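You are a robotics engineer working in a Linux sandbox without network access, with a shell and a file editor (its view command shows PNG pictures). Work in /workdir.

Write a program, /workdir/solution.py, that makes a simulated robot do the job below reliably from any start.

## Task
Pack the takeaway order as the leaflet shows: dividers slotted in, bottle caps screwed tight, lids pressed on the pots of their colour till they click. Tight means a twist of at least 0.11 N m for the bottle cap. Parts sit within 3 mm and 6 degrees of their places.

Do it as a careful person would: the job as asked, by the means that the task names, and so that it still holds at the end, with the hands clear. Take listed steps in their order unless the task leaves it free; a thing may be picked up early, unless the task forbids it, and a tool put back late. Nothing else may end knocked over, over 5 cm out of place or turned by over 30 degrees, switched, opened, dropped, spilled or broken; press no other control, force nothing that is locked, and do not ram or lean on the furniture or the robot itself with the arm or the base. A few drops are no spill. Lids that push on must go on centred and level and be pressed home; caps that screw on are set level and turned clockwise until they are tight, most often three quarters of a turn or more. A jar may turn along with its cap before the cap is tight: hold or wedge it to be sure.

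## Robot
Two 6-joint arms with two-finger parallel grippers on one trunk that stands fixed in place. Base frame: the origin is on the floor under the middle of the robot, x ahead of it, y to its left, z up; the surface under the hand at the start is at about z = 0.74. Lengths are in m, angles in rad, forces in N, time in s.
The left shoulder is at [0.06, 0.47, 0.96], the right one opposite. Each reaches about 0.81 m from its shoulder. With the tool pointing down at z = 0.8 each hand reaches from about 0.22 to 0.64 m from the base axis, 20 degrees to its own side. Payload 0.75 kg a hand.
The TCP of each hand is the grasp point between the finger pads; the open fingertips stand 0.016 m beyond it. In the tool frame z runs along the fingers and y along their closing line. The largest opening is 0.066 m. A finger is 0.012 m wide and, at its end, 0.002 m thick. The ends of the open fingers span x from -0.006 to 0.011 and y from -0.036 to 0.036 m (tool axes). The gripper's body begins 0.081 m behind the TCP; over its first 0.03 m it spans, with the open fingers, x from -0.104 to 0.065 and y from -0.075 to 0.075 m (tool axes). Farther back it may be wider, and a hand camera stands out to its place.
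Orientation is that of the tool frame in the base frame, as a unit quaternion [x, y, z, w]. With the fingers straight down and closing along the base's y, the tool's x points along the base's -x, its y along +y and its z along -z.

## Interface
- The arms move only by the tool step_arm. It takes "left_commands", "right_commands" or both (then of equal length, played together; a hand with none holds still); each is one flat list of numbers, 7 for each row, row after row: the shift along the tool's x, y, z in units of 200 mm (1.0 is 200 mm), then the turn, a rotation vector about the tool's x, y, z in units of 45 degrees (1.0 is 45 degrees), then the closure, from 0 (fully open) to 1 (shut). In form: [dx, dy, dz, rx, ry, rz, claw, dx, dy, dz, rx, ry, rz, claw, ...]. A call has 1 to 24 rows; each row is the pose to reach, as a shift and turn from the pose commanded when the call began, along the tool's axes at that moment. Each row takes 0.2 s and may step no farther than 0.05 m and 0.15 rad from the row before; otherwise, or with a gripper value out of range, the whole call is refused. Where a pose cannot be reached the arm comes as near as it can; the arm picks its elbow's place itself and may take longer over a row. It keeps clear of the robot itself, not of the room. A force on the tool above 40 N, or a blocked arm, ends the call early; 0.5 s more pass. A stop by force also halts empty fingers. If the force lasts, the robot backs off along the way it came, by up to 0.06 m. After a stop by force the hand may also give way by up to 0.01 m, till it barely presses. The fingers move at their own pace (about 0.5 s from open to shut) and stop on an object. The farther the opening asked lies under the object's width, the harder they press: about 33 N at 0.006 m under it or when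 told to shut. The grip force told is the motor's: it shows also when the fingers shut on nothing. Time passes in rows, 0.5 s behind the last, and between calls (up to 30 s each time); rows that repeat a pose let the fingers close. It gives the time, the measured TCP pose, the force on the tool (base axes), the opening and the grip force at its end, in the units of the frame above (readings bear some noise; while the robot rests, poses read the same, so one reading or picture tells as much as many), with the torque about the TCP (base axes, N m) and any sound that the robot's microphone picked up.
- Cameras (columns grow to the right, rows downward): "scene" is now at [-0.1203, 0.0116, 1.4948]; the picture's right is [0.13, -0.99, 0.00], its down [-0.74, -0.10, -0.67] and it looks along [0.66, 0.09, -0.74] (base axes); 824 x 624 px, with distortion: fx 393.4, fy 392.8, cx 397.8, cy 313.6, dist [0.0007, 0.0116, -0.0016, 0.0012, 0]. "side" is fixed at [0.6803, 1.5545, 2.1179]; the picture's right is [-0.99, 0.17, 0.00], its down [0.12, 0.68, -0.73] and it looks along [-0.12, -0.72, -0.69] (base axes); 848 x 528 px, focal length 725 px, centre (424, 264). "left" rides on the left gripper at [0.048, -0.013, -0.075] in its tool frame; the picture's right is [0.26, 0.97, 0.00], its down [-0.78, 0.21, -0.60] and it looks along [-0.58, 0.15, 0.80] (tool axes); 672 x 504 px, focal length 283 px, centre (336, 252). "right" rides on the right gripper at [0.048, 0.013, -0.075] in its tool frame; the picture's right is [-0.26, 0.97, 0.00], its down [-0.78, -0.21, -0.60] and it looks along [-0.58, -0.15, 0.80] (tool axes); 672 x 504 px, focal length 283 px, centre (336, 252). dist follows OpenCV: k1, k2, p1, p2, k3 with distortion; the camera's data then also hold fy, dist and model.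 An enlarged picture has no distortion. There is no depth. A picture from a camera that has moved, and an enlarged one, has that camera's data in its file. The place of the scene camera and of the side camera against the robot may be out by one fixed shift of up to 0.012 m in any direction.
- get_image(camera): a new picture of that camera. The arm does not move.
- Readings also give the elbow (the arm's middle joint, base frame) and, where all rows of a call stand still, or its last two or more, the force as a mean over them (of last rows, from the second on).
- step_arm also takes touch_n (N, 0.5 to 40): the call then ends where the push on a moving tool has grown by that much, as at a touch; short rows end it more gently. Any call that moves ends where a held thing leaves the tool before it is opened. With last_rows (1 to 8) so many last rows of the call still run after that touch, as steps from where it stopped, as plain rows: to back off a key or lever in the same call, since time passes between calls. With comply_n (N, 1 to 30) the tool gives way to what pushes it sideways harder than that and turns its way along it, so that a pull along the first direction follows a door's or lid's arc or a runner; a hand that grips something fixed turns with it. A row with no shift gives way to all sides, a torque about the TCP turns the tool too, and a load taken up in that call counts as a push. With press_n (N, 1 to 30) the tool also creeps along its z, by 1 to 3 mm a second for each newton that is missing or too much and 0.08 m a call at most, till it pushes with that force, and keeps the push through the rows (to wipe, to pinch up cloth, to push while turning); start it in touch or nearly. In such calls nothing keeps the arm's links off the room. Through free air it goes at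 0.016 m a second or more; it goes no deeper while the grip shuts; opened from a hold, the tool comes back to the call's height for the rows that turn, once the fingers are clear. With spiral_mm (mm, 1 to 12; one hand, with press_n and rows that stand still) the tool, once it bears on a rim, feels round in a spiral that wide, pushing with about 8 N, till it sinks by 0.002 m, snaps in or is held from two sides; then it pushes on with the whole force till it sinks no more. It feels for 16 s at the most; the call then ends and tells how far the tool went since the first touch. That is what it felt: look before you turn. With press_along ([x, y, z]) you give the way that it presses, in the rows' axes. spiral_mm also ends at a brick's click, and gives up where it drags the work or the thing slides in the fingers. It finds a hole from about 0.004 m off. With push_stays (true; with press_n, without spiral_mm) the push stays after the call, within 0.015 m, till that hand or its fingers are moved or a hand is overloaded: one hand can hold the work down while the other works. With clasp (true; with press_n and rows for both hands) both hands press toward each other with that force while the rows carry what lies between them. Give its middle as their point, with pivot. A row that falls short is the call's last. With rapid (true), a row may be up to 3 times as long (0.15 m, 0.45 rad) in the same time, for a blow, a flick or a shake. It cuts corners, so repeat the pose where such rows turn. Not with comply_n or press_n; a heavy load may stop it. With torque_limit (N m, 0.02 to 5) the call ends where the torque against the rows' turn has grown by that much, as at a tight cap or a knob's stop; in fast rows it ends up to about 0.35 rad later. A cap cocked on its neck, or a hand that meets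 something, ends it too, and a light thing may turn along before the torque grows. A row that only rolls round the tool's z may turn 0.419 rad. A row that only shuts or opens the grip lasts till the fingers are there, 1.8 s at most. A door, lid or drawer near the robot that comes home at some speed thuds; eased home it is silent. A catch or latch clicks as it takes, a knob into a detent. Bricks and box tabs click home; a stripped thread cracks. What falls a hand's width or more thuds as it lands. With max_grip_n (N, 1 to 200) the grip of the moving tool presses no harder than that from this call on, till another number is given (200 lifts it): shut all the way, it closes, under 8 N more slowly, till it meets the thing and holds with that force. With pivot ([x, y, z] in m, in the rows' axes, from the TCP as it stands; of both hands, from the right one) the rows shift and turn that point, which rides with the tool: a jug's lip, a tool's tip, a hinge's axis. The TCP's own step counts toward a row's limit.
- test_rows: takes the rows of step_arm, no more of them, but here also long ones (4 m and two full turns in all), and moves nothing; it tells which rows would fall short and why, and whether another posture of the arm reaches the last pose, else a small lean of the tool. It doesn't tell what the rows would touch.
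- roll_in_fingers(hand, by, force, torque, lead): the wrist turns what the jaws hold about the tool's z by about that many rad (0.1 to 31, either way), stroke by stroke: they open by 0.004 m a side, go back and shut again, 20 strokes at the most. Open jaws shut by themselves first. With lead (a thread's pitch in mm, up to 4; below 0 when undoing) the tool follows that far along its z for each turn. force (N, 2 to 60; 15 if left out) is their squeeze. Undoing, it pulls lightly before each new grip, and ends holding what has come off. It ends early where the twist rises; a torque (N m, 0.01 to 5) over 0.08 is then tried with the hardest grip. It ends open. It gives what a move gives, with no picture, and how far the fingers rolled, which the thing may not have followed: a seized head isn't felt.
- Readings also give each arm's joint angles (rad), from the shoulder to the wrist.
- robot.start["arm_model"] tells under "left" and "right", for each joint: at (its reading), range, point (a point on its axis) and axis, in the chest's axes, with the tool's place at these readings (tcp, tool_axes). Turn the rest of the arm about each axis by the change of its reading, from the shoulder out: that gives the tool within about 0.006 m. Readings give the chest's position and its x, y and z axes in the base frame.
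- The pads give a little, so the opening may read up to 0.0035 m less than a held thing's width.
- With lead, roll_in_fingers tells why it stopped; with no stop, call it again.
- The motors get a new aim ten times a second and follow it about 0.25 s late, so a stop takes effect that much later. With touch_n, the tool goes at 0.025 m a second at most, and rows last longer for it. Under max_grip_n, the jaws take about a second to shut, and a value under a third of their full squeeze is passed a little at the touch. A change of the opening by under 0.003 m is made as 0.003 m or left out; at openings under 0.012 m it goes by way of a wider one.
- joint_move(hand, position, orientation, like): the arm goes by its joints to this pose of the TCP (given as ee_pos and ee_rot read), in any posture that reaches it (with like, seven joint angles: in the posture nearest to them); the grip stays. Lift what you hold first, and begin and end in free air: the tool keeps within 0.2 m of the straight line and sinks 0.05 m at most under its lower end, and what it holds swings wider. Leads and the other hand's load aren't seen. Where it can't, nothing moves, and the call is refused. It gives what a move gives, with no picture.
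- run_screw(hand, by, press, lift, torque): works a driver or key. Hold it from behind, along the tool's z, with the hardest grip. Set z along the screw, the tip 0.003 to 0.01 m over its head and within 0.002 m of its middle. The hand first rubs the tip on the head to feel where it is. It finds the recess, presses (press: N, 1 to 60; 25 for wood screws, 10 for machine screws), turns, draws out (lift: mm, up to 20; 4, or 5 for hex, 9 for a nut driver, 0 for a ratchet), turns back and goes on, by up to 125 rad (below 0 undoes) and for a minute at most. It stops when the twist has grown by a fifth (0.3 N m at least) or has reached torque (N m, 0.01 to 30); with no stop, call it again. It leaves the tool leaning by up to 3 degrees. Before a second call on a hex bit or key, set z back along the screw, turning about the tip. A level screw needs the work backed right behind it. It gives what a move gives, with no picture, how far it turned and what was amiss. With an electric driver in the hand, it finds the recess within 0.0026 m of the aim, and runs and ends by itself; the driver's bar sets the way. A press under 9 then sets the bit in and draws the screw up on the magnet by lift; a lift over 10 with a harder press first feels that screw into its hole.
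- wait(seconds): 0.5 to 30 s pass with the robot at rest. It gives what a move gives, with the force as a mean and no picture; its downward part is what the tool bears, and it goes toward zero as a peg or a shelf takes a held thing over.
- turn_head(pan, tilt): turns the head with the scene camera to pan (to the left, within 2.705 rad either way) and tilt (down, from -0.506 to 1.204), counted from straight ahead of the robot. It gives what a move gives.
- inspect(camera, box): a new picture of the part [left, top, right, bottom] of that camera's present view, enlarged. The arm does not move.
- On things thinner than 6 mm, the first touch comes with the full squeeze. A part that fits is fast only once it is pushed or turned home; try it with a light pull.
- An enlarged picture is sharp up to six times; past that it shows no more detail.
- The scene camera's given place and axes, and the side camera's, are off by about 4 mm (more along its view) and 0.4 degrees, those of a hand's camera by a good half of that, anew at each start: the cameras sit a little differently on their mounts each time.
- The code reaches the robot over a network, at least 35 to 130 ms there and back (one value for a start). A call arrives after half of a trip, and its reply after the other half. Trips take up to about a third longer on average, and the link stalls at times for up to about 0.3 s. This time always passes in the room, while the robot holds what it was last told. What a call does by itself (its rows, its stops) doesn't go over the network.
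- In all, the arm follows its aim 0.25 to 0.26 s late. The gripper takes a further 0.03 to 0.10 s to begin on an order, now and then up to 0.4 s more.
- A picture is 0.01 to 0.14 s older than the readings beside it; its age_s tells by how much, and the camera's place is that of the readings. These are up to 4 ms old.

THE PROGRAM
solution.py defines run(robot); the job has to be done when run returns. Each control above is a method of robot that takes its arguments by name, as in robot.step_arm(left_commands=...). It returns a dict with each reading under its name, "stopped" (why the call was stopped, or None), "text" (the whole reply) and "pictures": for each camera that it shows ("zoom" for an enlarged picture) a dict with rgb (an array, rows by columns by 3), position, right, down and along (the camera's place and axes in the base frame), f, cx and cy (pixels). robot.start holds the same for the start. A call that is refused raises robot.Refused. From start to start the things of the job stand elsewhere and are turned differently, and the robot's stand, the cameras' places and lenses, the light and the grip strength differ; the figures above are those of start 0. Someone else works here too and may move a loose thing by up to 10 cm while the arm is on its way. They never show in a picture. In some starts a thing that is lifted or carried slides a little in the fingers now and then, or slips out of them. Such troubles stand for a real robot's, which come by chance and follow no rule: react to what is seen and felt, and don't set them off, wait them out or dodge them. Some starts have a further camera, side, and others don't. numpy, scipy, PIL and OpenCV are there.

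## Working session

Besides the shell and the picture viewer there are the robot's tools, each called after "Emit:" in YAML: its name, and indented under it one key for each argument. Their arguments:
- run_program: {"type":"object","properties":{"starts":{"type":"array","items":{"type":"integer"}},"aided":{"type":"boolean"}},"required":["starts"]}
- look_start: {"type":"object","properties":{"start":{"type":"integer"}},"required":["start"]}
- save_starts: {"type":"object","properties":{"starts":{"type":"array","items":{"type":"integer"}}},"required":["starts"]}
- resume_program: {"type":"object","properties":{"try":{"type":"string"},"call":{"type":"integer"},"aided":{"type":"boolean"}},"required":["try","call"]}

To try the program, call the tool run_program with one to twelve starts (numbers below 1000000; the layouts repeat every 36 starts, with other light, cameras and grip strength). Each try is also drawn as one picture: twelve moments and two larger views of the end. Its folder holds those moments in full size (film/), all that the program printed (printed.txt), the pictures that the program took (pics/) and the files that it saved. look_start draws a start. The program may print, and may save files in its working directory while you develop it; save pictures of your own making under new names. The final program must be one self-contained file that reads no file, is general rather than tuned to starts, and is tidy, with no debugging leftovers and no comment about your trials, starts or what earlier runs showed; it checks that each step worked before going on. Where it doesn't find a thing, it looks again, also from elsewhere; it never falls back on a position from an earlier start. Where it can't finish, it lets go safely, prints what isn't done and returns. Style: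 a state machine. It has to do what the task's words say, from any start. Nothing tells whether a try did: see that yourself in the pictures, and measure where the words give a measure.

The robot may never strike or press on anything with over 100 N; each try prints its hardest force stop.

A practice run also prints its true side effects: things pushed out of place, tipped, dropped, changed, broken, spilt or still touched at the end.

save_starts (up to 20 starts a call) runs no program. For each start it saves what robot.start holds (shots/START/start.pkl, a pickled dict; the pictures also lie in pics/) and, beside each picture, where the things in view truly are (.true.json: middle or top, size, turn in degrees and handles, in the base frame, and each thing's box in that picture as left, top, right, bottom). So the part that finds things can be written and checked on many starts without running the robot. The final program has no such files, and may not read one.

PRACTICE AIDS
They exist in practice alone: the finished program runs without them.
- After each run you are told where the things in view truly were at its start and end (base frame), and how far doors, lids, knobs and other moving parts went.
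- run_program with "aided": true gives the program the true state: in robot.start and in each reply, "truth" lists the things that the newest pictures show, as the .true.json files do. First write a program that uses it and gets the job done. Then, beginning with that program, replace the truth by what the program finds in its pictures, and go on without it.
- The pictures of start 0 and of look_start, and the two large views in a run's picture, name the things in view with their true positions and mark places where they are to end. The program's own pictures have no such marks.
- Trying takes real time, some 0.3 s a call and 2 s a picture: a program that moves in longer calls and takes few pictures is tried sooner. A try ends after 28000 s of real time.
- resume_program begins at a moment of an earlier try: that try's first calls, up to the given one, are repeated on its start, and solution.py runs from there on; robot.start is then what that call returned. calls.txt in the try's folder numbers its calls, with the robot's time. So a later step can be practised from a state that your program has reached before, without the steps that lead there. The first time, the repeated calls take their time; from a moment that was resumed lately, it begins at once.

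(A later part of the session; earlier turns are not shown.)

```bash
cd /workdir && wc -l src/* dev/* && cat src/10_geometry.py src/20_shapes.py
```

```text
   150 src/10_geometry.py
   148 src/20_shapes.py
   292 src/30_vision.py
    75 src/40_kinematics.py
   126 src/50_belief.py
   201 src/55_arm.py
   253 src/60_world.py
   168 src/70_planning.py
   241 src/75_order.py
   505 src/80_job.py
    48 dev/base.py
     3 dev/build.sh
    10 dev/calls.py
    79 dev/harness.py
    10 dev/joints.py
    26 dev/kin0.py
    87 dev/lib.py
    10 dev/mont.py
    67 dev/plan.py
    21 dev/rec.py
     5 dev/resume.py
     4 dev/show.py
     6 dev/truth.py
    78 dev/vis0.py
    31 dev/x_cal.py
    43 dev/x_cap.py
    44 dev/x_lid.py
    19 dev/x_prof.py
     2 dev/x_run.py
    30 dev/x_sink.py
    20 dev/x_step.py
    13 dev/x_survey.py
  2815 total
"""Packs the takeaway order into its carrier, in the order of the leaflet.

Every part has a small geometric model. The edges of these models are fitted to the pictures, and one Kalman
filter keeps the poses of the parts, the cameras' mounts and the errors of the arms' joints. A planner chooses arm,
grasp and path. A state machine takes each part through find, pick, carry, set, fasten and check.
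"""
import functools
import itertools
from dataclasses import dataclass, replace
from enum import Enum, auto

import cv2
import numpy as np
from numpy.linalg import inv, norm
from scipy.spatial import ConvexHull
from scipy.spatial.transform import Rotation

MM = 1e-3
DEG = np.pi / 180
TABLE = 0.74


# ---------------------------------------------------------------------------------------------------- geometry

def turn(axis, angle):
    """Rotation matrix, or a stack of them, about the x (0), y (1) or z (2) axis."""
    angle = np.asarray(angle, float)
    i, j = (axis + 1) % 3, (axis + 2) % 3
    R = np.zeros(angle.shape + (3, 3))
    R[..., axis, axis] = 1
    R[..., i, i] = R[..., j, j] = np.cos(angle)
    R[..., j, i] = np.sin(angle)
    R[..., i, j] = -np.sin(angle)
    return R


def pose(R=np.eye(3), p=(0, 0, 0)):
    R, p = np.asarray(R, float), np.asarray(p, float)
    M = np.zeros(np.broadcast_shapes(R.shape[:-2], p.shape[:-1]) + (4, 4))
    M[..., :3, :3], M[..., :3, 3], M[..., 3, 3] = R, p, 1
    return M


def shift(x=0.0, y=0.0, z=0.0):
    return pose(p=np.stack(np.broadcast_arrays(x, y, z), -1))


def upright(p, yaw=0.0):
    return pose(turn(2, yaw), p)


def spin(yaw):
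    return pose(turn(2, yaw))


def level(M):
    return upright(M[:3, 3], yaw_of(M))


def yaw_of(M):
    return np.arctan2(M[..., 1, 0] - M[..., 0, 1], M[..., 0, 0] + M[..., 1, 1])


def lean_of(M):
    return np.arccos(np.clip(M[..., 2, 2], -1, 1))


def wrap(angle, period=2 * np.pi):
    return (angle + period / 2) % period - period / 2


def from_twist(x):
    return pose(Rotation.from_rotvec(x[..., 3:]).as_matrix(), x[..., :3])


def to_twist(M):
    return np.concatenate([M[..., :3, 3], Rotation.from_matrix(M[..., :3, :3]).as_rotvec()], -1)


def adjoint(M):
    R = M[:3, :3]
    return np.block([[R, np.cross(M[:3, 3], R.T).T], [np.zeros((3, 3)), R]])


def carry(M, X):
    """Points X moved by the pose M, or by each of a stack of poses."""
    X = np.asarray(X, float)
    if X.ndim == 1:
        return M[..., :3, :3] @ X + M[..., :3, 3]
    return X @ np.swapaxes(M[..., :3, :3], -1, -2) + M[..., None, :3, 3]


def box(xs, ys, zs):
    """Corners of a box whose extents are given in millimetres."""
    return np.array(list(itertools.product(xs, ys, zs))) * MM


def rings(profile, count=24):
    """Points of a body of revolution whose (radius, height) pairs are given in millimetres."""
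    a = np.arange(count) * 2 * np.pi / count
    return np.concatenate([np.c_[r * np.cos(a), r * np.sin(a), np.full(count, z)] for r, z in profile]) * MM


def skin(corners, spacing):
    """Points spread over the surface of the convex hull of some corners."""
    points = []
    for a, b, c in corners[ConvexHull(corners).simplices]:
        n = int(np.ceil(2 * max(norm(a - b), norm(b - c), norm(c - a)) / spacing))
        i, j = np.triu_indices(n + 1)
        points.append((np.outer(i, a) + np.outer(j - i, b) + np.outer(n - j, c)) / n)
    points = np.concatenate(points)
    outermost = np.argsort(-norm(points - corners.mean(0), axis=1))
    points = np.concatenate([corners, points[outermost]])
    return points[np.unique(np.floor(points / spacing), axis=0, return_index=True)[1]]


class Body:
    """A union of convex parts, each kept as the planes that bound it."""

    def __init__(self, *parts):
        self.parts = parts
        planes = [np.unique(ConvexHull(part).equations.round(5), axis=0) for part in parts]
        self.starts = np.cumsum([0] + [len(p) for p in planes[:-1]])
        planes = np.concatenate(planes)
        self.normals, self.offsets = planes[:, :3].T, planes[:, 3]
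        self.corners = np.concatenate(parts)
        self.low, self.high = self.corners.min(0), self.corners.max(0)
        self.middle, self.radius = (self.low + self.high) / 2, norm(self.high - self.low) / 2

    def distance(self, X, far=0.03):
        """A lower bound on the distance of each point, negative inside and at most `far`."""
        result = np.full(X.shape[:-1], far)
        near = np.all((X > self.low - far) & (X < self.high + far), -1)
        if near.any():
            depth = np.maximum.reduceat(X[near] @ self.normals + self.offsets, self.starts, 1)
            result[near] = np.minimum(depth.min(1), far)
        return result

    def hides(self, eye, X, behind=False):
        """Whether the body lies on the line from the eye to each point, or also on its continuation."""
        ray = eye - X
        result = np.zeros(len(X), bool)
        near = norm(np.cross(self.middle - X, ray), axis=1) < self.radius * norm(ray, axis=1)
        if near.any():
            rate = ray[near] @ self.normals + 1e-12
            t = -(X[near] @ self.normals + self.offsets + 0.3 * MM) / rate
            enter = np.maximum.reduceat(np.where(rate < 0, t, -np.inf), self.starts, 1)
            leave = np.minimum.reduceat(np.where(rate > 0, t, np.inf), self.starts, 1)
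            result[near] = ((enter < leave) & (enter < 1) & ((leave > 0) | behind)).any(1)
        return result


# ------------------------------------------------------------------------------------------------------ shapes
# A shape's origin is the middle of its foot, with z up and x along its length. Sizes are in millimetres.
# A visible edge names the colour channel that rises across it, towards its `inward` side.

LIGHT, WARM, BLUE, RED, YELLOW, GREEN, DARK, ANY = range(8)


def line(a, b, inward, channel, spacing=5.0):
    """Edge samples along a straight line, as rows of point, tangent, inward direction and channel."""
    a, b = np.array(a, float), np.array(b, float)
    count = max(2, int(norm(b - a) / spacing))
    t = (np.arange(count)[:, None] + 0.5) / count
    rest = np.r_[(b - a) / norm(b - a), inward, channel]
    return np.c_[(a + t * (b - a)) * MM, np.tile(rest, (count, 1))]


def circle(radius, height, outward, up, channel, count=40):
    """Edge samples round the z axis; the channel rises along the given mix of outward and up."""
    a = np.arange(count) * 2 * np.pi / count
    c, s, one = np.cos(a), np.sin(a), np.ones(count)
    return np.c_[radius * MM * c, radius * MM * s, height * MM * one, -s, c, 0 * one,
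                 outward * c, outward * s, up * one, channel * one]


def rounded_box(length, width, height, radius):
    steps = np.linspace(0, np.pi / 2, 4)
    ball = np.array([[np.cos(a) * np.cos(b), np.sin(a) * np.cos(b), np.sin(b)] for a in steps for b in steps])
    octant = np.unique((np.array([length, width, height]) / 2 - radius + radius * ball).round(6), axis=0)
    corners = np.concatenate([octant * signs for signs in itertools.product((1, -1), repeat=3)])
    return (corners + [0, 0, height / 2]) * MM


@dataclass(eq=False)
class Shape:
    body: Body
    colour: str
    outlines: tuple = ()        # convex point sets, each with (lowest z, highest z, channel) bands of its outline
    edges: np.ndarray = None
    round: bool = False
    probes: np.ndarray = None   # points that show the shape's colour from wherever they are seen
    halo: np.ndarray = None     # points beside it that don't
    vagueness: float = 1.0      # how much less than usual its edges are to be trusted

    def __post_init__(self):
        self.size = self.body.high - self.body.low
        self.skin = skin(self.body.corners, max(10 * MM, self.body.radius / 10))
        if self.probes is None:
            shell = skin(self.body.corners, self.body.radius / 2.2)
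            inwards = self.body.middle - shell
            self.probes = shell + 3.5 * MM * inwards / norm(inwards, axis=1)[:, None]


def whole(channel):
    return ((-1000, 1000, channel),)


def turned_shape(profile, colour, channel, edges=None):
    return Shape(Body(rings(profile)), colour, ((rings(profile, 72), whole(channel)),), edges, True)


def carrier_shape():
    x, y, z, wall, inner = 138, 66.5, 34, 3, 96
    parts, edges = [box((-x, x), (-y, y), (0, FLOOR / MM))], []
    for s in (1, -1):
        parts += [box((-x, x), (s * y, s * (y - wall)), (0, z)), box((s * x, s * (x - wall)), (-y, y), (0, z))]
        edges += [line((-x + 4, s * y, z), (x - 4, s * y, z), (0, -s, 0), WARM, 7),
                  line((-inner + 4, s * (y - wall), z), (inner - 4, s * (y - wall), z), (0, s, 0), WARM, 7),
                  line((s * x, -y + 4, z), (s * x, y - 4, z), (-s, 0, 0), WARM, 6),
                  line((s * (x - wall), -y + 6, z), (s * (x - wall), y - 6, z), (s, 0, 0), WARM, 6)]
        for u in (1, -1):
            parts.append(box((s * inner, s * (inner + wall)), (u * 1.9, u * y), (0, z)))
            edges += [line((s * inner, u * 6, z), (s * inner, u * (y - 6), z), (s, 0, 0), WARM, 6),
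                      line((s * (inner + wall), u * 6, z), (s * (inner + wall), u * (y - 6), z), (-s, 0, 0), WARM, 6)]
    return Shape(Body(*parts), 'card', (), np.concatenate(edges))


def divider_shape(half, foot, top_slots):
    """A plate whose lower part is `foot` long from the middle, with slots from above or else one from below."""
    h, t, slot, step = 38, 1.5, 1.9, 16
    ends = [-half, *np.add.outer(top_slots, [-3.5, 3.5]).ravel(), half]
    edges = []
    for s in (1, -1):
        edges += [line((a + 1, s * t, h), (b - 1, s * t, h), (0, -s, 0), LIGHT, 4) for a, b in zip(ends[::2], ends[1::2])]
        for u in (1, -1):
            edges += [line((u * half, s * t, step + 2), (u * half, s * t, h - 1), (1, 0, 0), ANY, 2.5),
                      line((u * foot, s * t, 4), (u * foot, s * t, step - 1), (1, 0, 0), ANY, 2.5),
                      line((u * 6, s * t, 0), (u * (foot - 4), s * t, 0), (0, 0, 1), ANY, 7)]
            edges += [line((x + u * slot, s * t, 21), (x + u * slot, s * t, 35), (1, 0, 0), ANY, 3.5) for x in top_slots]
            if not top_slots:
                edges.append(line((u * slot, s * t, 3), (u * slot, s * t, 17), (1, 0, 0), ANY, 3.5))
    body = Body(box((-half, half), (-t, t), (step, h)), box((-foot, foot), (-t, t), (0, step + 1)))
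    return Shape(body, 'board', (), np.concatenate(edges))


def bottle_shape():
    belly = [(24, 0.8), (26.4, 2), (27.1, 4.5), (27.1, 78), (26.5, 85), (25, 92), (22.1, 99), (17.2, 106.3)]
    neck = [(15, 108), (15, 119), (14.4, 120)]
    outlines = ((rings(belly, 72), ((-1, 26, LIGHT), (40, 75, BLUE), (79, 105, LIGHT))),
                (rings(neck, 72), ((110, 121, LIGHT),)))
    edges = np.concatenate([circle(27, 76, 0, -1, BLUE, 60), circle(12.1, 120, 1, 0, LIGHT)])
    return Shape(Body(rings([(24, 0)] + belly[2:4] + belly[5:]), rings([(15, 106), (15, 120)])),
                 'bottle', outlines, edges, True)


def toast_shape():
    core = np.concatenate([box((-56, 56), (-10.5, 10.5), (4, 76)), box((-52, 52), (-14.5, 14.5), (4, 76)),
                           box((-52, 52), (-10.5, 10.5), (0, 80))])
    return Shape(Body(core), 'toast', ((rounded_box(111.6, 28.6, 79.2, 4) + [0, 0, 0.6 * MM], whole(WARM)),))


def rack_shape():
    base = box((-85, 85), (-55, 55), (0, 7))
    body = Body(base, box((-50, -40), (-52, 52), (0, 20)), box((40, 50), (-52, 52), (0, 20)))
    return Shape(body, 'rack', ((base, whole(BLUE)),), probes=box(range(-81, 82, 27), range(-51, 52, 17), [5]),
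                 vagueness=3.0)


def leaflet_shape():
    half, foot, top = 208, (0, 5), (150, 266)
    edges = [line((-half, *foot), (half, *foot), (0, 1, 1), LIGHT, 7)]
    edges += [line((s * half, *foot), (s * half, 60, 109), (-s, 0, 0), LIGHT, 5) for s in (1, -1)]
    corners = np.array([(s * half, y, z) for s in (1, -1) for y, z in (foot, top, (195, 0), (0, 0))]) * MM
    across = np.linspace(5 - half, half - 5, 16)
    probes = np.concatenate([box(across, [y], [z]) for y, z in ((4, 12), (20, 40), (40, 75))])
    halo = np.concatenate([box(across, [-8], [0]), box((-half - 8, half + 8), (0, 10, 20, 30), [15])])
    return Shape(Body(corners), 'paper', (), np.concatenate(edges), probes=probes, halo=halo)


FLOOR = 3 * MM
SAUCES = {'red': RED, 'yellow': YELLOW, 'green': GREEN}
SHAPES = {
    'carrier': carrier_shape(),
    'leaflet': leaflet_shape(),
    'rack': rack_shape(),
    'long divider': divider_shape(99, 95.5, (-32.5, 32.5)),
    'short divider': divider_shape(63, 63, ()),
    'toast': toast_shape(),
    'bottle': bottle_shape(),
    'cap': turned_shape([(17.4, 0), (18, 2.3), (18.1, 13), (17.4, 14.6)], 'blue', BLUE),
    **{c + ' pot': turned_shape([(23.3, 0.3), (26.15, 50), (25.7, 51.6)], c, ch) for c, ch in SAUCES.items()},
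    **{c + ' lid': turned_shape([(29.1, 0), (29.4, 8.5), (28.4, 9.9)], c, ch) for c, ch in SAUCES.items()},
}
# Colours against which a shape's edges can't be told.
ALIKE = {'card': ('toast',), 'board': ('toast', 'bottle', 'paper'), 'toast': ('toast', 'paper', 'yellow', 'red'),
         'bottle': ('bottle', 'toast', 'paper', 'board'), 'paper': (), 'rack': (), 'blue': ('blue', 'rack', 'paper'),
         'red': ('red', 'paper'), 'yellow': ('yellow', 'paper'), 'green': ('green', 'paper')}
```

```bash
cd /workdir && cat src/70_planning.py src/75_order.py
```

```text
# ---------------------------------------------------------------------------------------------------- planning

PAD = np.array([3.6, 0, 14]) * MM       # middle of the fingertips' pads, in the tool's frame
FINGER_POINTS = np.concatenate([skin(FINGERTIP, 5 * MM), skin(KNUCKLE, 12 * MM)])
PALM_POINTS = np.concatenate([skin(part, 18 * MM) for part in PALM])
HEADINGS = np.arange(48) * np.pi / 24
FLIPS = np.array([0, np.pi])
CRUISE = TABLE + 0.13                   # above the tallest loose thing


@dataclass(eq=False)
class Grip:
    """How a kind of thing is held. Lengths are in millimetres."""
    width: float
    height: float               # of the fingertips above its foot
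    force: float
    spare: float                # by how much the fingers are wider as they come
    slack: float                # and as they leave
    rise: float                 # from where they hold it to where they are clear of it, in metres
    play: np.ndarray = None     # standard deviations of its pose in its place
    gates: tuple = ()           # heights over its place at which it enters something, with tolerances along x and y
    offsets: tuple = (0,)       # places along its length
    leans: tuple = (0, 8, -8, 15, -15, 22, -22, 29, -29, 36, -36, 43, 50, 57)     # degrees, along its length
    tilts: tuple = (0,)         # degrees, across it

    def __post_init__(self):
        lean, tilt, offset = (v.ravel() for v in np.meshgrid(self.leans, self.tilts, self.offsets))
        R = turn(0, tilt * DEG) @ pointing(0 * lean, lean * DEG)
        pads = np.c_[offset, 0 * offset, self.height + 2 * np.cos(lean * DEG) + 5 * np.abs(np.sin(lean * DEG))] * MM
        self.grasps = pose(R, pads - R @ PAD)       # the tool in the thing's frame
        self.awkward = (lean / 22) ** 2 + (tilt / 10) ** 2 + (offset / 30) ** 2

    def only(self, grasp):
        grip = replace(self)
        grip.grasps, grip.awkward = grasp[None], np.zeros(1)
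        return grip


GRIPS = {
    'long divider': Grip(3, 22, 30, 18, 9, 0.04, sigmas(0.5, 1, 1, 0.3), ((31, 0.8, 3), (15, 3, 0.8)),
                         (0, 16, -16, 48, -48, 62, -62)),
    'short divider': Grip(3, 22, 30, 18, 9, 0.04, sigmas(0.5, 1, 2, 2), ((38, 0.8, 2), (19, 3, 0.8)),
                          (16, -16, 22, -22, 30, -30, 40, -40, 50, -50)),
    'toast': Grip(29, 52, 5, 24, 12, 0.05, sigmas(2.5, 0.7, 1.5, 1.5), ((38, 3, 1.5),), (0, 12, -12, 24, -24)),
    'bottle': Grip(54, 62, 25, 12, 9, 0.07, sigmas(2, 0.5, 0.7, 1), ((38, 2, 2),)),
    'cap': Grip(36, 3, 20, 18, 10, 0.035, sigmas(0.7, 2, 2, 1), ((8, 0.8, 0.8),)),
    **{c + ' pot': Grip(51, 39, 12, 14, 7, 0.035, sigmas(2, 0.5, 0.7, 1), ((38, 3, 3),)) for c in SAUCES},
    **{c + ' lid': Grip(58.5, 2, 12, 7.5, 5, 0.03, sigmas(1, 2.5, 2, 1), ((7, 0.8, 0.8),)) for c in SAUCES},
}
BY_CAP = replace(GRIPS['bottle'], width=36, height=112, force=60, spare=18, slack=12, rise=0.035)
BY_LID = replace(GRIPS['red pot'], width=58.5, height=47, spare=7.5, slack=5, rise=0.03)
TIPPING = replace(GRIPS['toast'], spare=37, leans=(0, 12, -12, 24, -24), offsets=(0, 16, -16),
                  tilts=(12, -12, 18, -18, 24, -24, 30, -30, 36, -36, 42, -42))
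TWIST = Grip(36, 4.5, 60, 18, 14, 0.035)
THUMB = Grip(0, 10, 10, 0, 0, 0.035)


def finger_points(opening):
    half = FINGER_POINTS + [0, opening / 2, 0]
    return np.concatenate([half, half * [1, -1, 1]])


def palm_points(arm):
    return np.concatenate([PALM_POINTS, carry(arm.camera.local, skin(LENS_HOUSING, 11 * MM))])


def clearance(poses, points, obstacles, far=0.03):
    """The least distance between some points, at each of their poses, and the obstacles; at most `far`."""
    least = np.full(len(poses), far)
    middle = (points.min(0) + points.max(0)) / 2
    centres, radius = carry(poses, middle), norm(points - middle, axis=1).max()
    for body, M in obstacles:
        near = body.distance(carry(inv(M), centres), radius + far) < radius + far
        if near.any():
            distances = body.distance(carry(inv(M) @ poses[near], points), far)
            least[near] = np.minimum(least[near], distances.min(1))
    return least


def reach_cost(arm, tools, rise):
    """How awkward it is for an arm to hold the tool at each pose and to lift it from there; infinite if it can't."""
    q = arm.joints_for(tools)
    fine = arm.reaches(tools, 0.07) & arm.reaches(shift(z=rise) @ tools, 0.03)
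    return np.where(fine, (np.maximum(1.0 - q[..., 2], 0) / 0.25) ** 2 + (q[..., 5] / 2.2) ** 2, np.inf)


def stance_cost(arm, tools, opening, obstacles, target, rise):
    """Like reach_cost, with what a narrow space around the hand adds. The fingers may come near the target."""
    cost = reach_cost(arm, tools, rise)
    fine = np.isfinite(cost)
    if fine.any():
        poses, palm, fingers = tools[fine], palm_points(arm), finger_points(opening)
        upper = np.concatenate([palm, fingers[fingers[:, 2] < -0.03]])
        room = np.min([clearance(poses, fingers, obstacles, 0.012),
                       clearance(poses, palm, obstacles + [target], 0.016) - 4 * MM,
                       carry(poses, upper)[..., 2].min(1) - TABLE - 4 * MM], 0)
        cost[fine] += np.where(room > 1 * MM, (np.maximum(9 * MM - room, 0) / (2.5 * MM)) ** 2, np.inf)
    return cost


def stances(arm, thing, grip, M, opening, obstacles, rise):
    """The cost of each grasp of a thing that stands at M, for each way in which it may be turned."""
    tools = M @ spin(turns_of(thing))[None] @ grip.grasps[:, None]
    cost = stance_cost(arm, tools.reshape(-1, 4, 4), opening * MM, obstacles, (thing.shape.body, M), rise)
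    return cost.reshape(len(grip.grasps), -1)


def turns_of(thing):
    return HEADINGS if thing.shape.round else FLIPS


def sweep(arm, a, b, count):
    """Poses from a to b, swung round the shoulder, that tip nothing which is upright at both ends."""
    centre, ends = arm.base.position, []
    for tool in (a, b):
        x, y, z = carry(tool, [0, 0, -HAND]) - centre
        bearing = np.arctan2(y, x)
        ends.append([bearing, np.hypot(x, y), z, bearing + wrap(heading_of(tool) - bearing)])
    t = np.linspace(0, 1, count)[:, None]
    bearing, radius, z, heading = ((1 - t) * ends[0] + t * ends[1]).T
    first, last = (turn(2, -end[3]) @ tool[:3, :3] for end, tool in zip(ends, (a, b)))
    R = turn(2, heading) @ first @ Rotation.from_rotvec(t * Rotation.from_matrix(first.T @ last).as_rotvec()).as_matrix()
    wrist = centre + np.c_[radius * np.cos(bearing), radius * np.sin(bearing), z]
    return pose(R, wrist + HAND * R[..., 2])


def within_reach(arm, tools):
    """The poses, each drawn level towards the shoulder as far as the arm's length asks."""
    wrists = carry(tools, [0, 0, -HAND]) - arm.base.position
    share = np.sqrt(np.maximum(REACH ** 2 - wrists[:, 2] ** 2, 0)) / norm(wrists[:, :2], axis=1)
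    return pose(p=wrists * [1, 1, 0] * np.minimum(share - 1, 0)[:, None]) @ tools


def find_path(arm, goal, load, obstacles):
    """A way across everything, from above the tool to above a goal. None if there is none."""
    start = arm.pose
    points = np.concatenate([finger_points(arm.opening)[::2], palm_points(arm), load])
    count = 3 + int(max(norm((goal - start)[:3, 3]) / 0.015, np.abs(arm.joints_for(goal) - arm.reading).max() / 0.06))
    across = sweep(arm, start, goal, count)
    inwards = arm.base.position - across[:, :3, 3]
    inwards = inwards * [1, 1, 0] / norm(inwards[:, :2], axis=1)[:, None]
    along = np.linspace(0, 1, count)
    hump = np.clip(4 * np.minimum(along, 1 - along), 0, 1)
    away = np.min([norm((across - end)[:, :2, 3], axis=1) for end in (start, goal)], 0) > 0.07
    for margin, retreat in itertools.product((0.025, 0.015, 0.008, 0.004), (0.0, 0.04, 0.09, 0.16)):
        base = pose(p=retreat * hump[:, None] * inwards) @ across
        heights, floor = base[:, 2, 3], np.where(away, CRUISE, TABLE + margin)
        heights = heights + np.maximum(floor - carry(base, points)[..., 2].min(1), 0)
        for _ in range(30):
            path = within_reach(arm, shift(z=arch(heights) - base[:, 2, 3]) @ base)
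            low = (clearance(path, points, obstacles) < margin) | (arm.joints_for(path)[:, 4] < JOINT_LOW[4] + 0.03)
            if not low.any():
                break
            heights = np.where(low, path[:, 2, 3] + 0.01, heights)
        if not low.any() and arm.reaches(path).all():
            return path
    return None


def arch(heights):
    """The lowest curve above the heights that never sags, held level for a little longer round each peak."""
    padded = np.pad(heights, 1, 'edge')
    heights = np.max([padded[:-2], padded[1:-1], padded[2:]], 0)
    i, j, k = np.meshgrid(*[np.arange(len(heights))] * 3, indexing='ij', sparse=True)
    chords = heights[i] + (heights[j] - heights[i]) * (k - i) / np.maximum(j - i, 1)
    return np.where((i <= k) & (k <= j), chords, -np.inf).max((0, 1))


# ------------------------------------------------------------------------------------------------------- order

COLUMNS = (-65, 0, 65)
CAP_REST = 112.5 * MM           # of a loose cap's foot above the bottle's
LID_REST = 45 * MM
RELAY_COST = 6.0
MOST_TRIES = 14                 # moves for one slot
OFFER = upright((0.36, 0, CRUISE + 0.01), np.pi / 2)        # where a divider goes from hand to hand
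FAR_SIDE = Body(box((-400, 400), (-400, 0), (-200, 400)))


@dataclass(eq=False)
class Slot:
    """A place that the leaflet shows: in the carrier, or on the thing in the slot below."""
    kind: str
    place: np.ndarray
    below: 'Slot' = None
    thing: Thing = None
    fast: bool = False          # whether the cap is tight or the lid has clicked
    turned: float = 0.0
    stops: int = 0              # turns in a row that the cap has resisted
    nudges: int = 0
    tries: int = 0

    @property
    def miss(self):
        """How far, and by what angle, the thing is off its place."""
        middle, M = self.thing.shape.body.middle, inv(self.place) @ self.thing.local
        yaw = 0 if self.thing.shape.round else wrap(yaw_of(M), np.pi)
        return norm((carry(M, middle) - middle)[:2 if self.below else 3]), np.hypot(lean_of(M), yaw)

    @property
    def done(self):
        """The tolerance leaves a margin for what the cameras can't tell, and less of it after each correction."""
        if self.thing is None or self.below:
            return self.fast
        distance, angle = self.miss
        return distance < min(2.0 + 0.3 * self.nudges, 2.9) * MM and angle < 4.5 * DEG

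    @property
    def due(self):
        return not self.done and self.tries < MOST_TRIES and (self.below is None or self.below.thing is not None)

    @property
    def lack(self):
        fault = 'is not in' if self.thing is None else 'is not fast' if self.below else 'is off its place'
        return f'a {self.kind} {fault}'

    def empty(self):
        self.thing.slot = None
        self.thing, self.fast, self.turned, self.stops = None, False, 0.0, 0


def leaflet_steps():
    """The leaflet's steps, each a list of slots that may be filled in any order."""
    def in_carrier(kind, x, y, yaw=0):
        return Slot(kind, upright((x * MM, y * MM, FLOOR), yaw * DEG))

    bottles = [in_carrier('bottle', x, 32.5) for x in COLUMNS]
    pots = [in_carrier(colour + ' pot', x, -32.5) for colour, x in zip(SAUCES, COLUMNS)]
    return [[in_carrier('long divider', 0, 0)],
            [in_carrier('short divider', x, 0, 90) for x in (-32.5, 32.5)],
            [in_carrier('toast', x, 0, 90) for x in (-117, 117)],
            bottles,
            [Slot('cap', shift(z=CAP_REST), bottle) for bottle in bottles],
            pots,
            [Slot(colour + ' lid', shift(z=LID_REST), pot) for colour, pot in zip(SAUCES, pots)]]


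class Purpose(Enum):
    BRING = auto()
    OFFER = auto()
    TIP = auto()
    NUDGE = auto()
    SCREW = auto()
    PRESS = auto()


@dataclass
class Move:
    """One arm takes one thing to a place, which is in the frame of `onto` or else on the table, or works on it."""
    cost: float
    thing: Thing = None
    arm: Arm = None
    grip: Grip = None
    grasp: np.ndarray = None    # the tool in the thing's frame
    pick_turn: float = 0.0      # of that frame about the thing's axis, where it stands
    set_turn: float = 0.0       # and where it is to go
    onto: Thing = None
    place: np.ndarray = None
    slot: Slot = None
    purpose: Purpose = Purpose.BRING
    span: float = 0.0           # by how much the hand can turn a cap

    @property
    def source(self):
        return level(self.thing.pose) @ spin(self.pick_turn)

    @property
    def target(self):
        return level(self.place if self.onto is None else self.onto.pose @ self.place) @ spin(self.set_turn)


def cheapest(moves):
    return min(moves, key=lambda move: move.cost, default=Move(np.inf))


def join(arm, thing, grip, picking, setting):
    """The cheapest move, from the costs of each grasp and turn at its two ends."""
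    cost, turns = grip.awkward + picking.min(1) + setting.min(1), turns_of(thing)
    k = cost.argmin()
    return Move(cost[k], thing, arm, grip, grip.grasps[k], turns[picking[k].argmin()], turns[setting[k].argmin()])


def detour(thing, legs, stances_there, place):
    """The first of some moves that meet at a place, with the cost of all. A leg is an arm, a grip and its other end's costs."""
    moves = [join(arm, thing, grip, other, there) for (arm, grip, other), there in zip(legs, stances_there)]
    return replace(moves[0], cost=RELAY_COST + sum(move.cost for move in moves), place=place)


def meeting(arm, thing, grip, M, border):
    """Stances at a thing that both hands hold; each hand keeps to its own side of a border in y."""
    wall = FAR_SIDE, upright([M[0, 3], border, M[2, 3]], FLIPS[int(arm.side < 0)])
    return stances(arm, thing, grip, M, grip.width + grip.spare, [wall], grip.rise)


class Planner:
    """Chooses moves from what the world holds at one moment. With some whim, it doesn't always choose the same."""

    def __init__(self, world, whim=0.0):
        self.world, self.whim = world, whim
        self.holder = next((arm for arm in world.arms if arm.held), None)
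        self.holding = self.holder and GRIPS[self.holder.held.kind].only(inv(self.holder.held.local))
        self.picking = functools.cache(self.picking)

    def picking(self, arm, thing, grip):
        if arm is self.holder or self.holder and norm(thing.position - OFFER[:3, 3]) > 0.03:
            return np.full((len(grip.grasps), 1), 0 if arm is self.holder else np.inf)
        if self.holder:
            hand = carry(self.holder.pose, np.concatenate([finger_points(self.holder.opening), palm_points(self.holder)]))
            cost = meeting(arm, thing, grip, level(thing.pose), arm.side * ((arm.side * hand[:, 1]).max() + 4 * MM))
        else:
            opening = grip.width + (grip.slack if thing.slot and not thing.slot.below else grip.spare)
            cost = stances(arm, thing, grip, level(thing.pose), opening, self.world.obstacles(thing), grip.rise)
        return cost + self.whim * self.world.rng.random(cost.shape)

    def first_leg(self, arm, thing):
        grip = self.holding if arm is self.holder else GRIPS[thing.kind]
        return arm, grip, self.picking(arm, thing, grip)

    def setting(self, thing, M, arm, grip, obstacles=None):
        obstacles = self.world.obstacles(thing) if obstacles is None else obstacles
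        return stances(arm, thing, grip, level(M), grip.width + grip.slack, obstacles, 0.05)

    def free_things(self, kind):
        if self.holder:
            return [self.holder.held]
        return [thing for thing in self.world.things if thing.kind == kind and thing.known and not thing.slot]

    def next_move(self, slot):
        onto = slot.below.thing if slot.below else self.world.carrier
        if slot.thing is None or self.holder:
            move = self.fill(slot, onto.pose @ slot.place)
            if move.place is not None:
                return move
        elif slot.kind == 'cap':
            move = cheapest(self.stroke(arm, slot.thing) for arm in self.world.arms)
        elif slot.below:
            move = replace(self.on_the_spot(slot.thing, THUMB), purpose=Purpose.PRESS)
        else:
            closed = any(rider.slot.fast for rider in self.world.riders(slot.thing))
            grip = GRIPS[slot.kind] if not closed else BY_CAP if slot.kind == 'bottle' else BY_LID
            move = replace(self.on_the_spot(slot.thing, grip), purpose=Purpose.NUDGE)
        if slot.thing and move.thing and not self.holder:
            turned = yaw_of(move.source) - yaw_of(onto.pose @ slot.place)
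            move.set_turn = turned if slot.thing.shape.round else np.pi * np.round(turned / np.pi)
        return replace(move, onto=onto, place=slot.place, slot=slot)

    def on_the_spot(self, thing, grip):
        pickings = {arm: self.picking(arm, thing, grip) for arm in self.world.arms}
        return cheapest(join(arm, thing, grip, cost, cost) for arm, cost in pickings.items())

    def stroke(self, arm, cap):
        """The grasp from which an arm can turn a cap far clockwise with little effort."""
        cost, count = self.picking(arm, cap, TWIST), len(HEADINGS)
        along = cost[:, (np.arange(count)[:, None] - np.arange(count)) % count]
        steps = np.arange(count)
        effort = np.cumsum(np.where(along < 12, along, np.inf), -1) / (steps + 1) + TWIST.awkward[:, None, None]
        effort = np.where(steps >= 4, 0.5 * effort + count / np.maximum(steps, 1), np.inf)
        k, first, length = np.unravel_index(effort.argmin(), effort.shape)
        return Move(effort.min(), cap, arm, TWIST, TWIST.grasps[k], HEADINGS[first], purpose=Purpose.SCREW,
                    span=HEADINGS[length])

    def fill(self, slot, M):
        """The best first move towards filling a slot, whose pose is M."""
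        things = self.free_things(slot.kind)
        setting = functools.cache(lambda arm, grip: self.setting(things[0], M, arm, grip))
        best = cheapest(join(arm, thing, grip, picking, setting(arm, grip)) for thing in things
                        for arm, grip, picking in [self.first_leg(arm, thing) for arm in self.world.arms])
        if things and best.cost > RELAY_COST + 4:
            last_legs = [(arm, GRIPS[slot.kind], setting(arm, GRIPS[slot.kind])) for arm in self.world.arms]
            pass_on = self.offer if 'divider' in slot.kind else self.relay
            best = cheapest([best] + [pass_on(thing, last_legs) for thing in things])
        if np.isinf(best.cost) and slot.kind == 'toast' and not self.holder:
            best = cheapest(replace(self.on_the_spot(thing, TIPPING), purpose=Purpose.TIP, place=thing.pose)
                            for thing in things)
        return best

    def offer(self, thing, last_legs):
        """A move that holds the thing out to the other hand."""
        ways = zip([self.first_leg(arm, thing) for arm in self.world.arms], last_legs[::-1])
        moves = [detour(thing, legs, [meeting(arm, thing, grip, OFFER, border) for arm, grip, _ in legs], OFFER)
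                 for legs in ways for border in np.array([-40, -25, -10, 0, 10, 25, 40]) * MM]
        return replace(cheapest(moves), purpose=Purpose.OFFER)

    def relay(self, thing, last_legs=()):
        """A move to a free spot on the table, from which another grasp can take the thing on."""
        first_legs = [self.first_leg(arm, thing) for arm in self.world.arms]
        legs = [min(choice, key=lambda leg: (leg[1].awkward + leg[2].min(1)).min())
                for choice in (first_legs, last_legs) if choice]
        spots, obstacles = self.free_spots(thing), self.world.obstacles(thing)
        turned = spots[:, None, None] @ spin(HEADINGS[::4] if thing.shape.round else FLIPS)[:, None]
        bound = sum((reach_cost(arm, turned @ grip.grasps, 0.05).min(1) + grip.awkward + other.min(1)).min(1)
                    for arm, grip, other in legs)
        best = Move(np.inf)
        for k in np.argsort(bound)[:20]:
            if bound[k] + RELAY_COST < best.cost:
                there = [stances(arm, thing, grip, spots[k], grip.width + grip.spare, obstacles, grip.rise)
                         for arm, grip, _ in legs]
                best = cheapest([best, detour(thing, legs, there, spots[k])])
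        return best

    def free_spots(self, thing):
        """Poses on the table with room round them."""
        x, y = np.meshgrid(*[np.arange(a, b, 0.02) for a, b in zip(TABLE_LOW, TABLE_HIGH)])
        yaws = np.zeros(1) if thing.shape.round else np.arange(6) * np.pi / 6
        spots = upright(np.c_[x.ravel(), y.ravel(), np.full(x.size, TABLE)][:, None], yaws).reshape(-1, 4, 4)
        spots = spots[self.world.on_table(carry(spots, thing.shape.body.corners * [0.6, 1, 1])).all(1)]
        return spots[clearance(spots, thing.shape.skin, self.world.obstacles(thing)) > 0.01]
```

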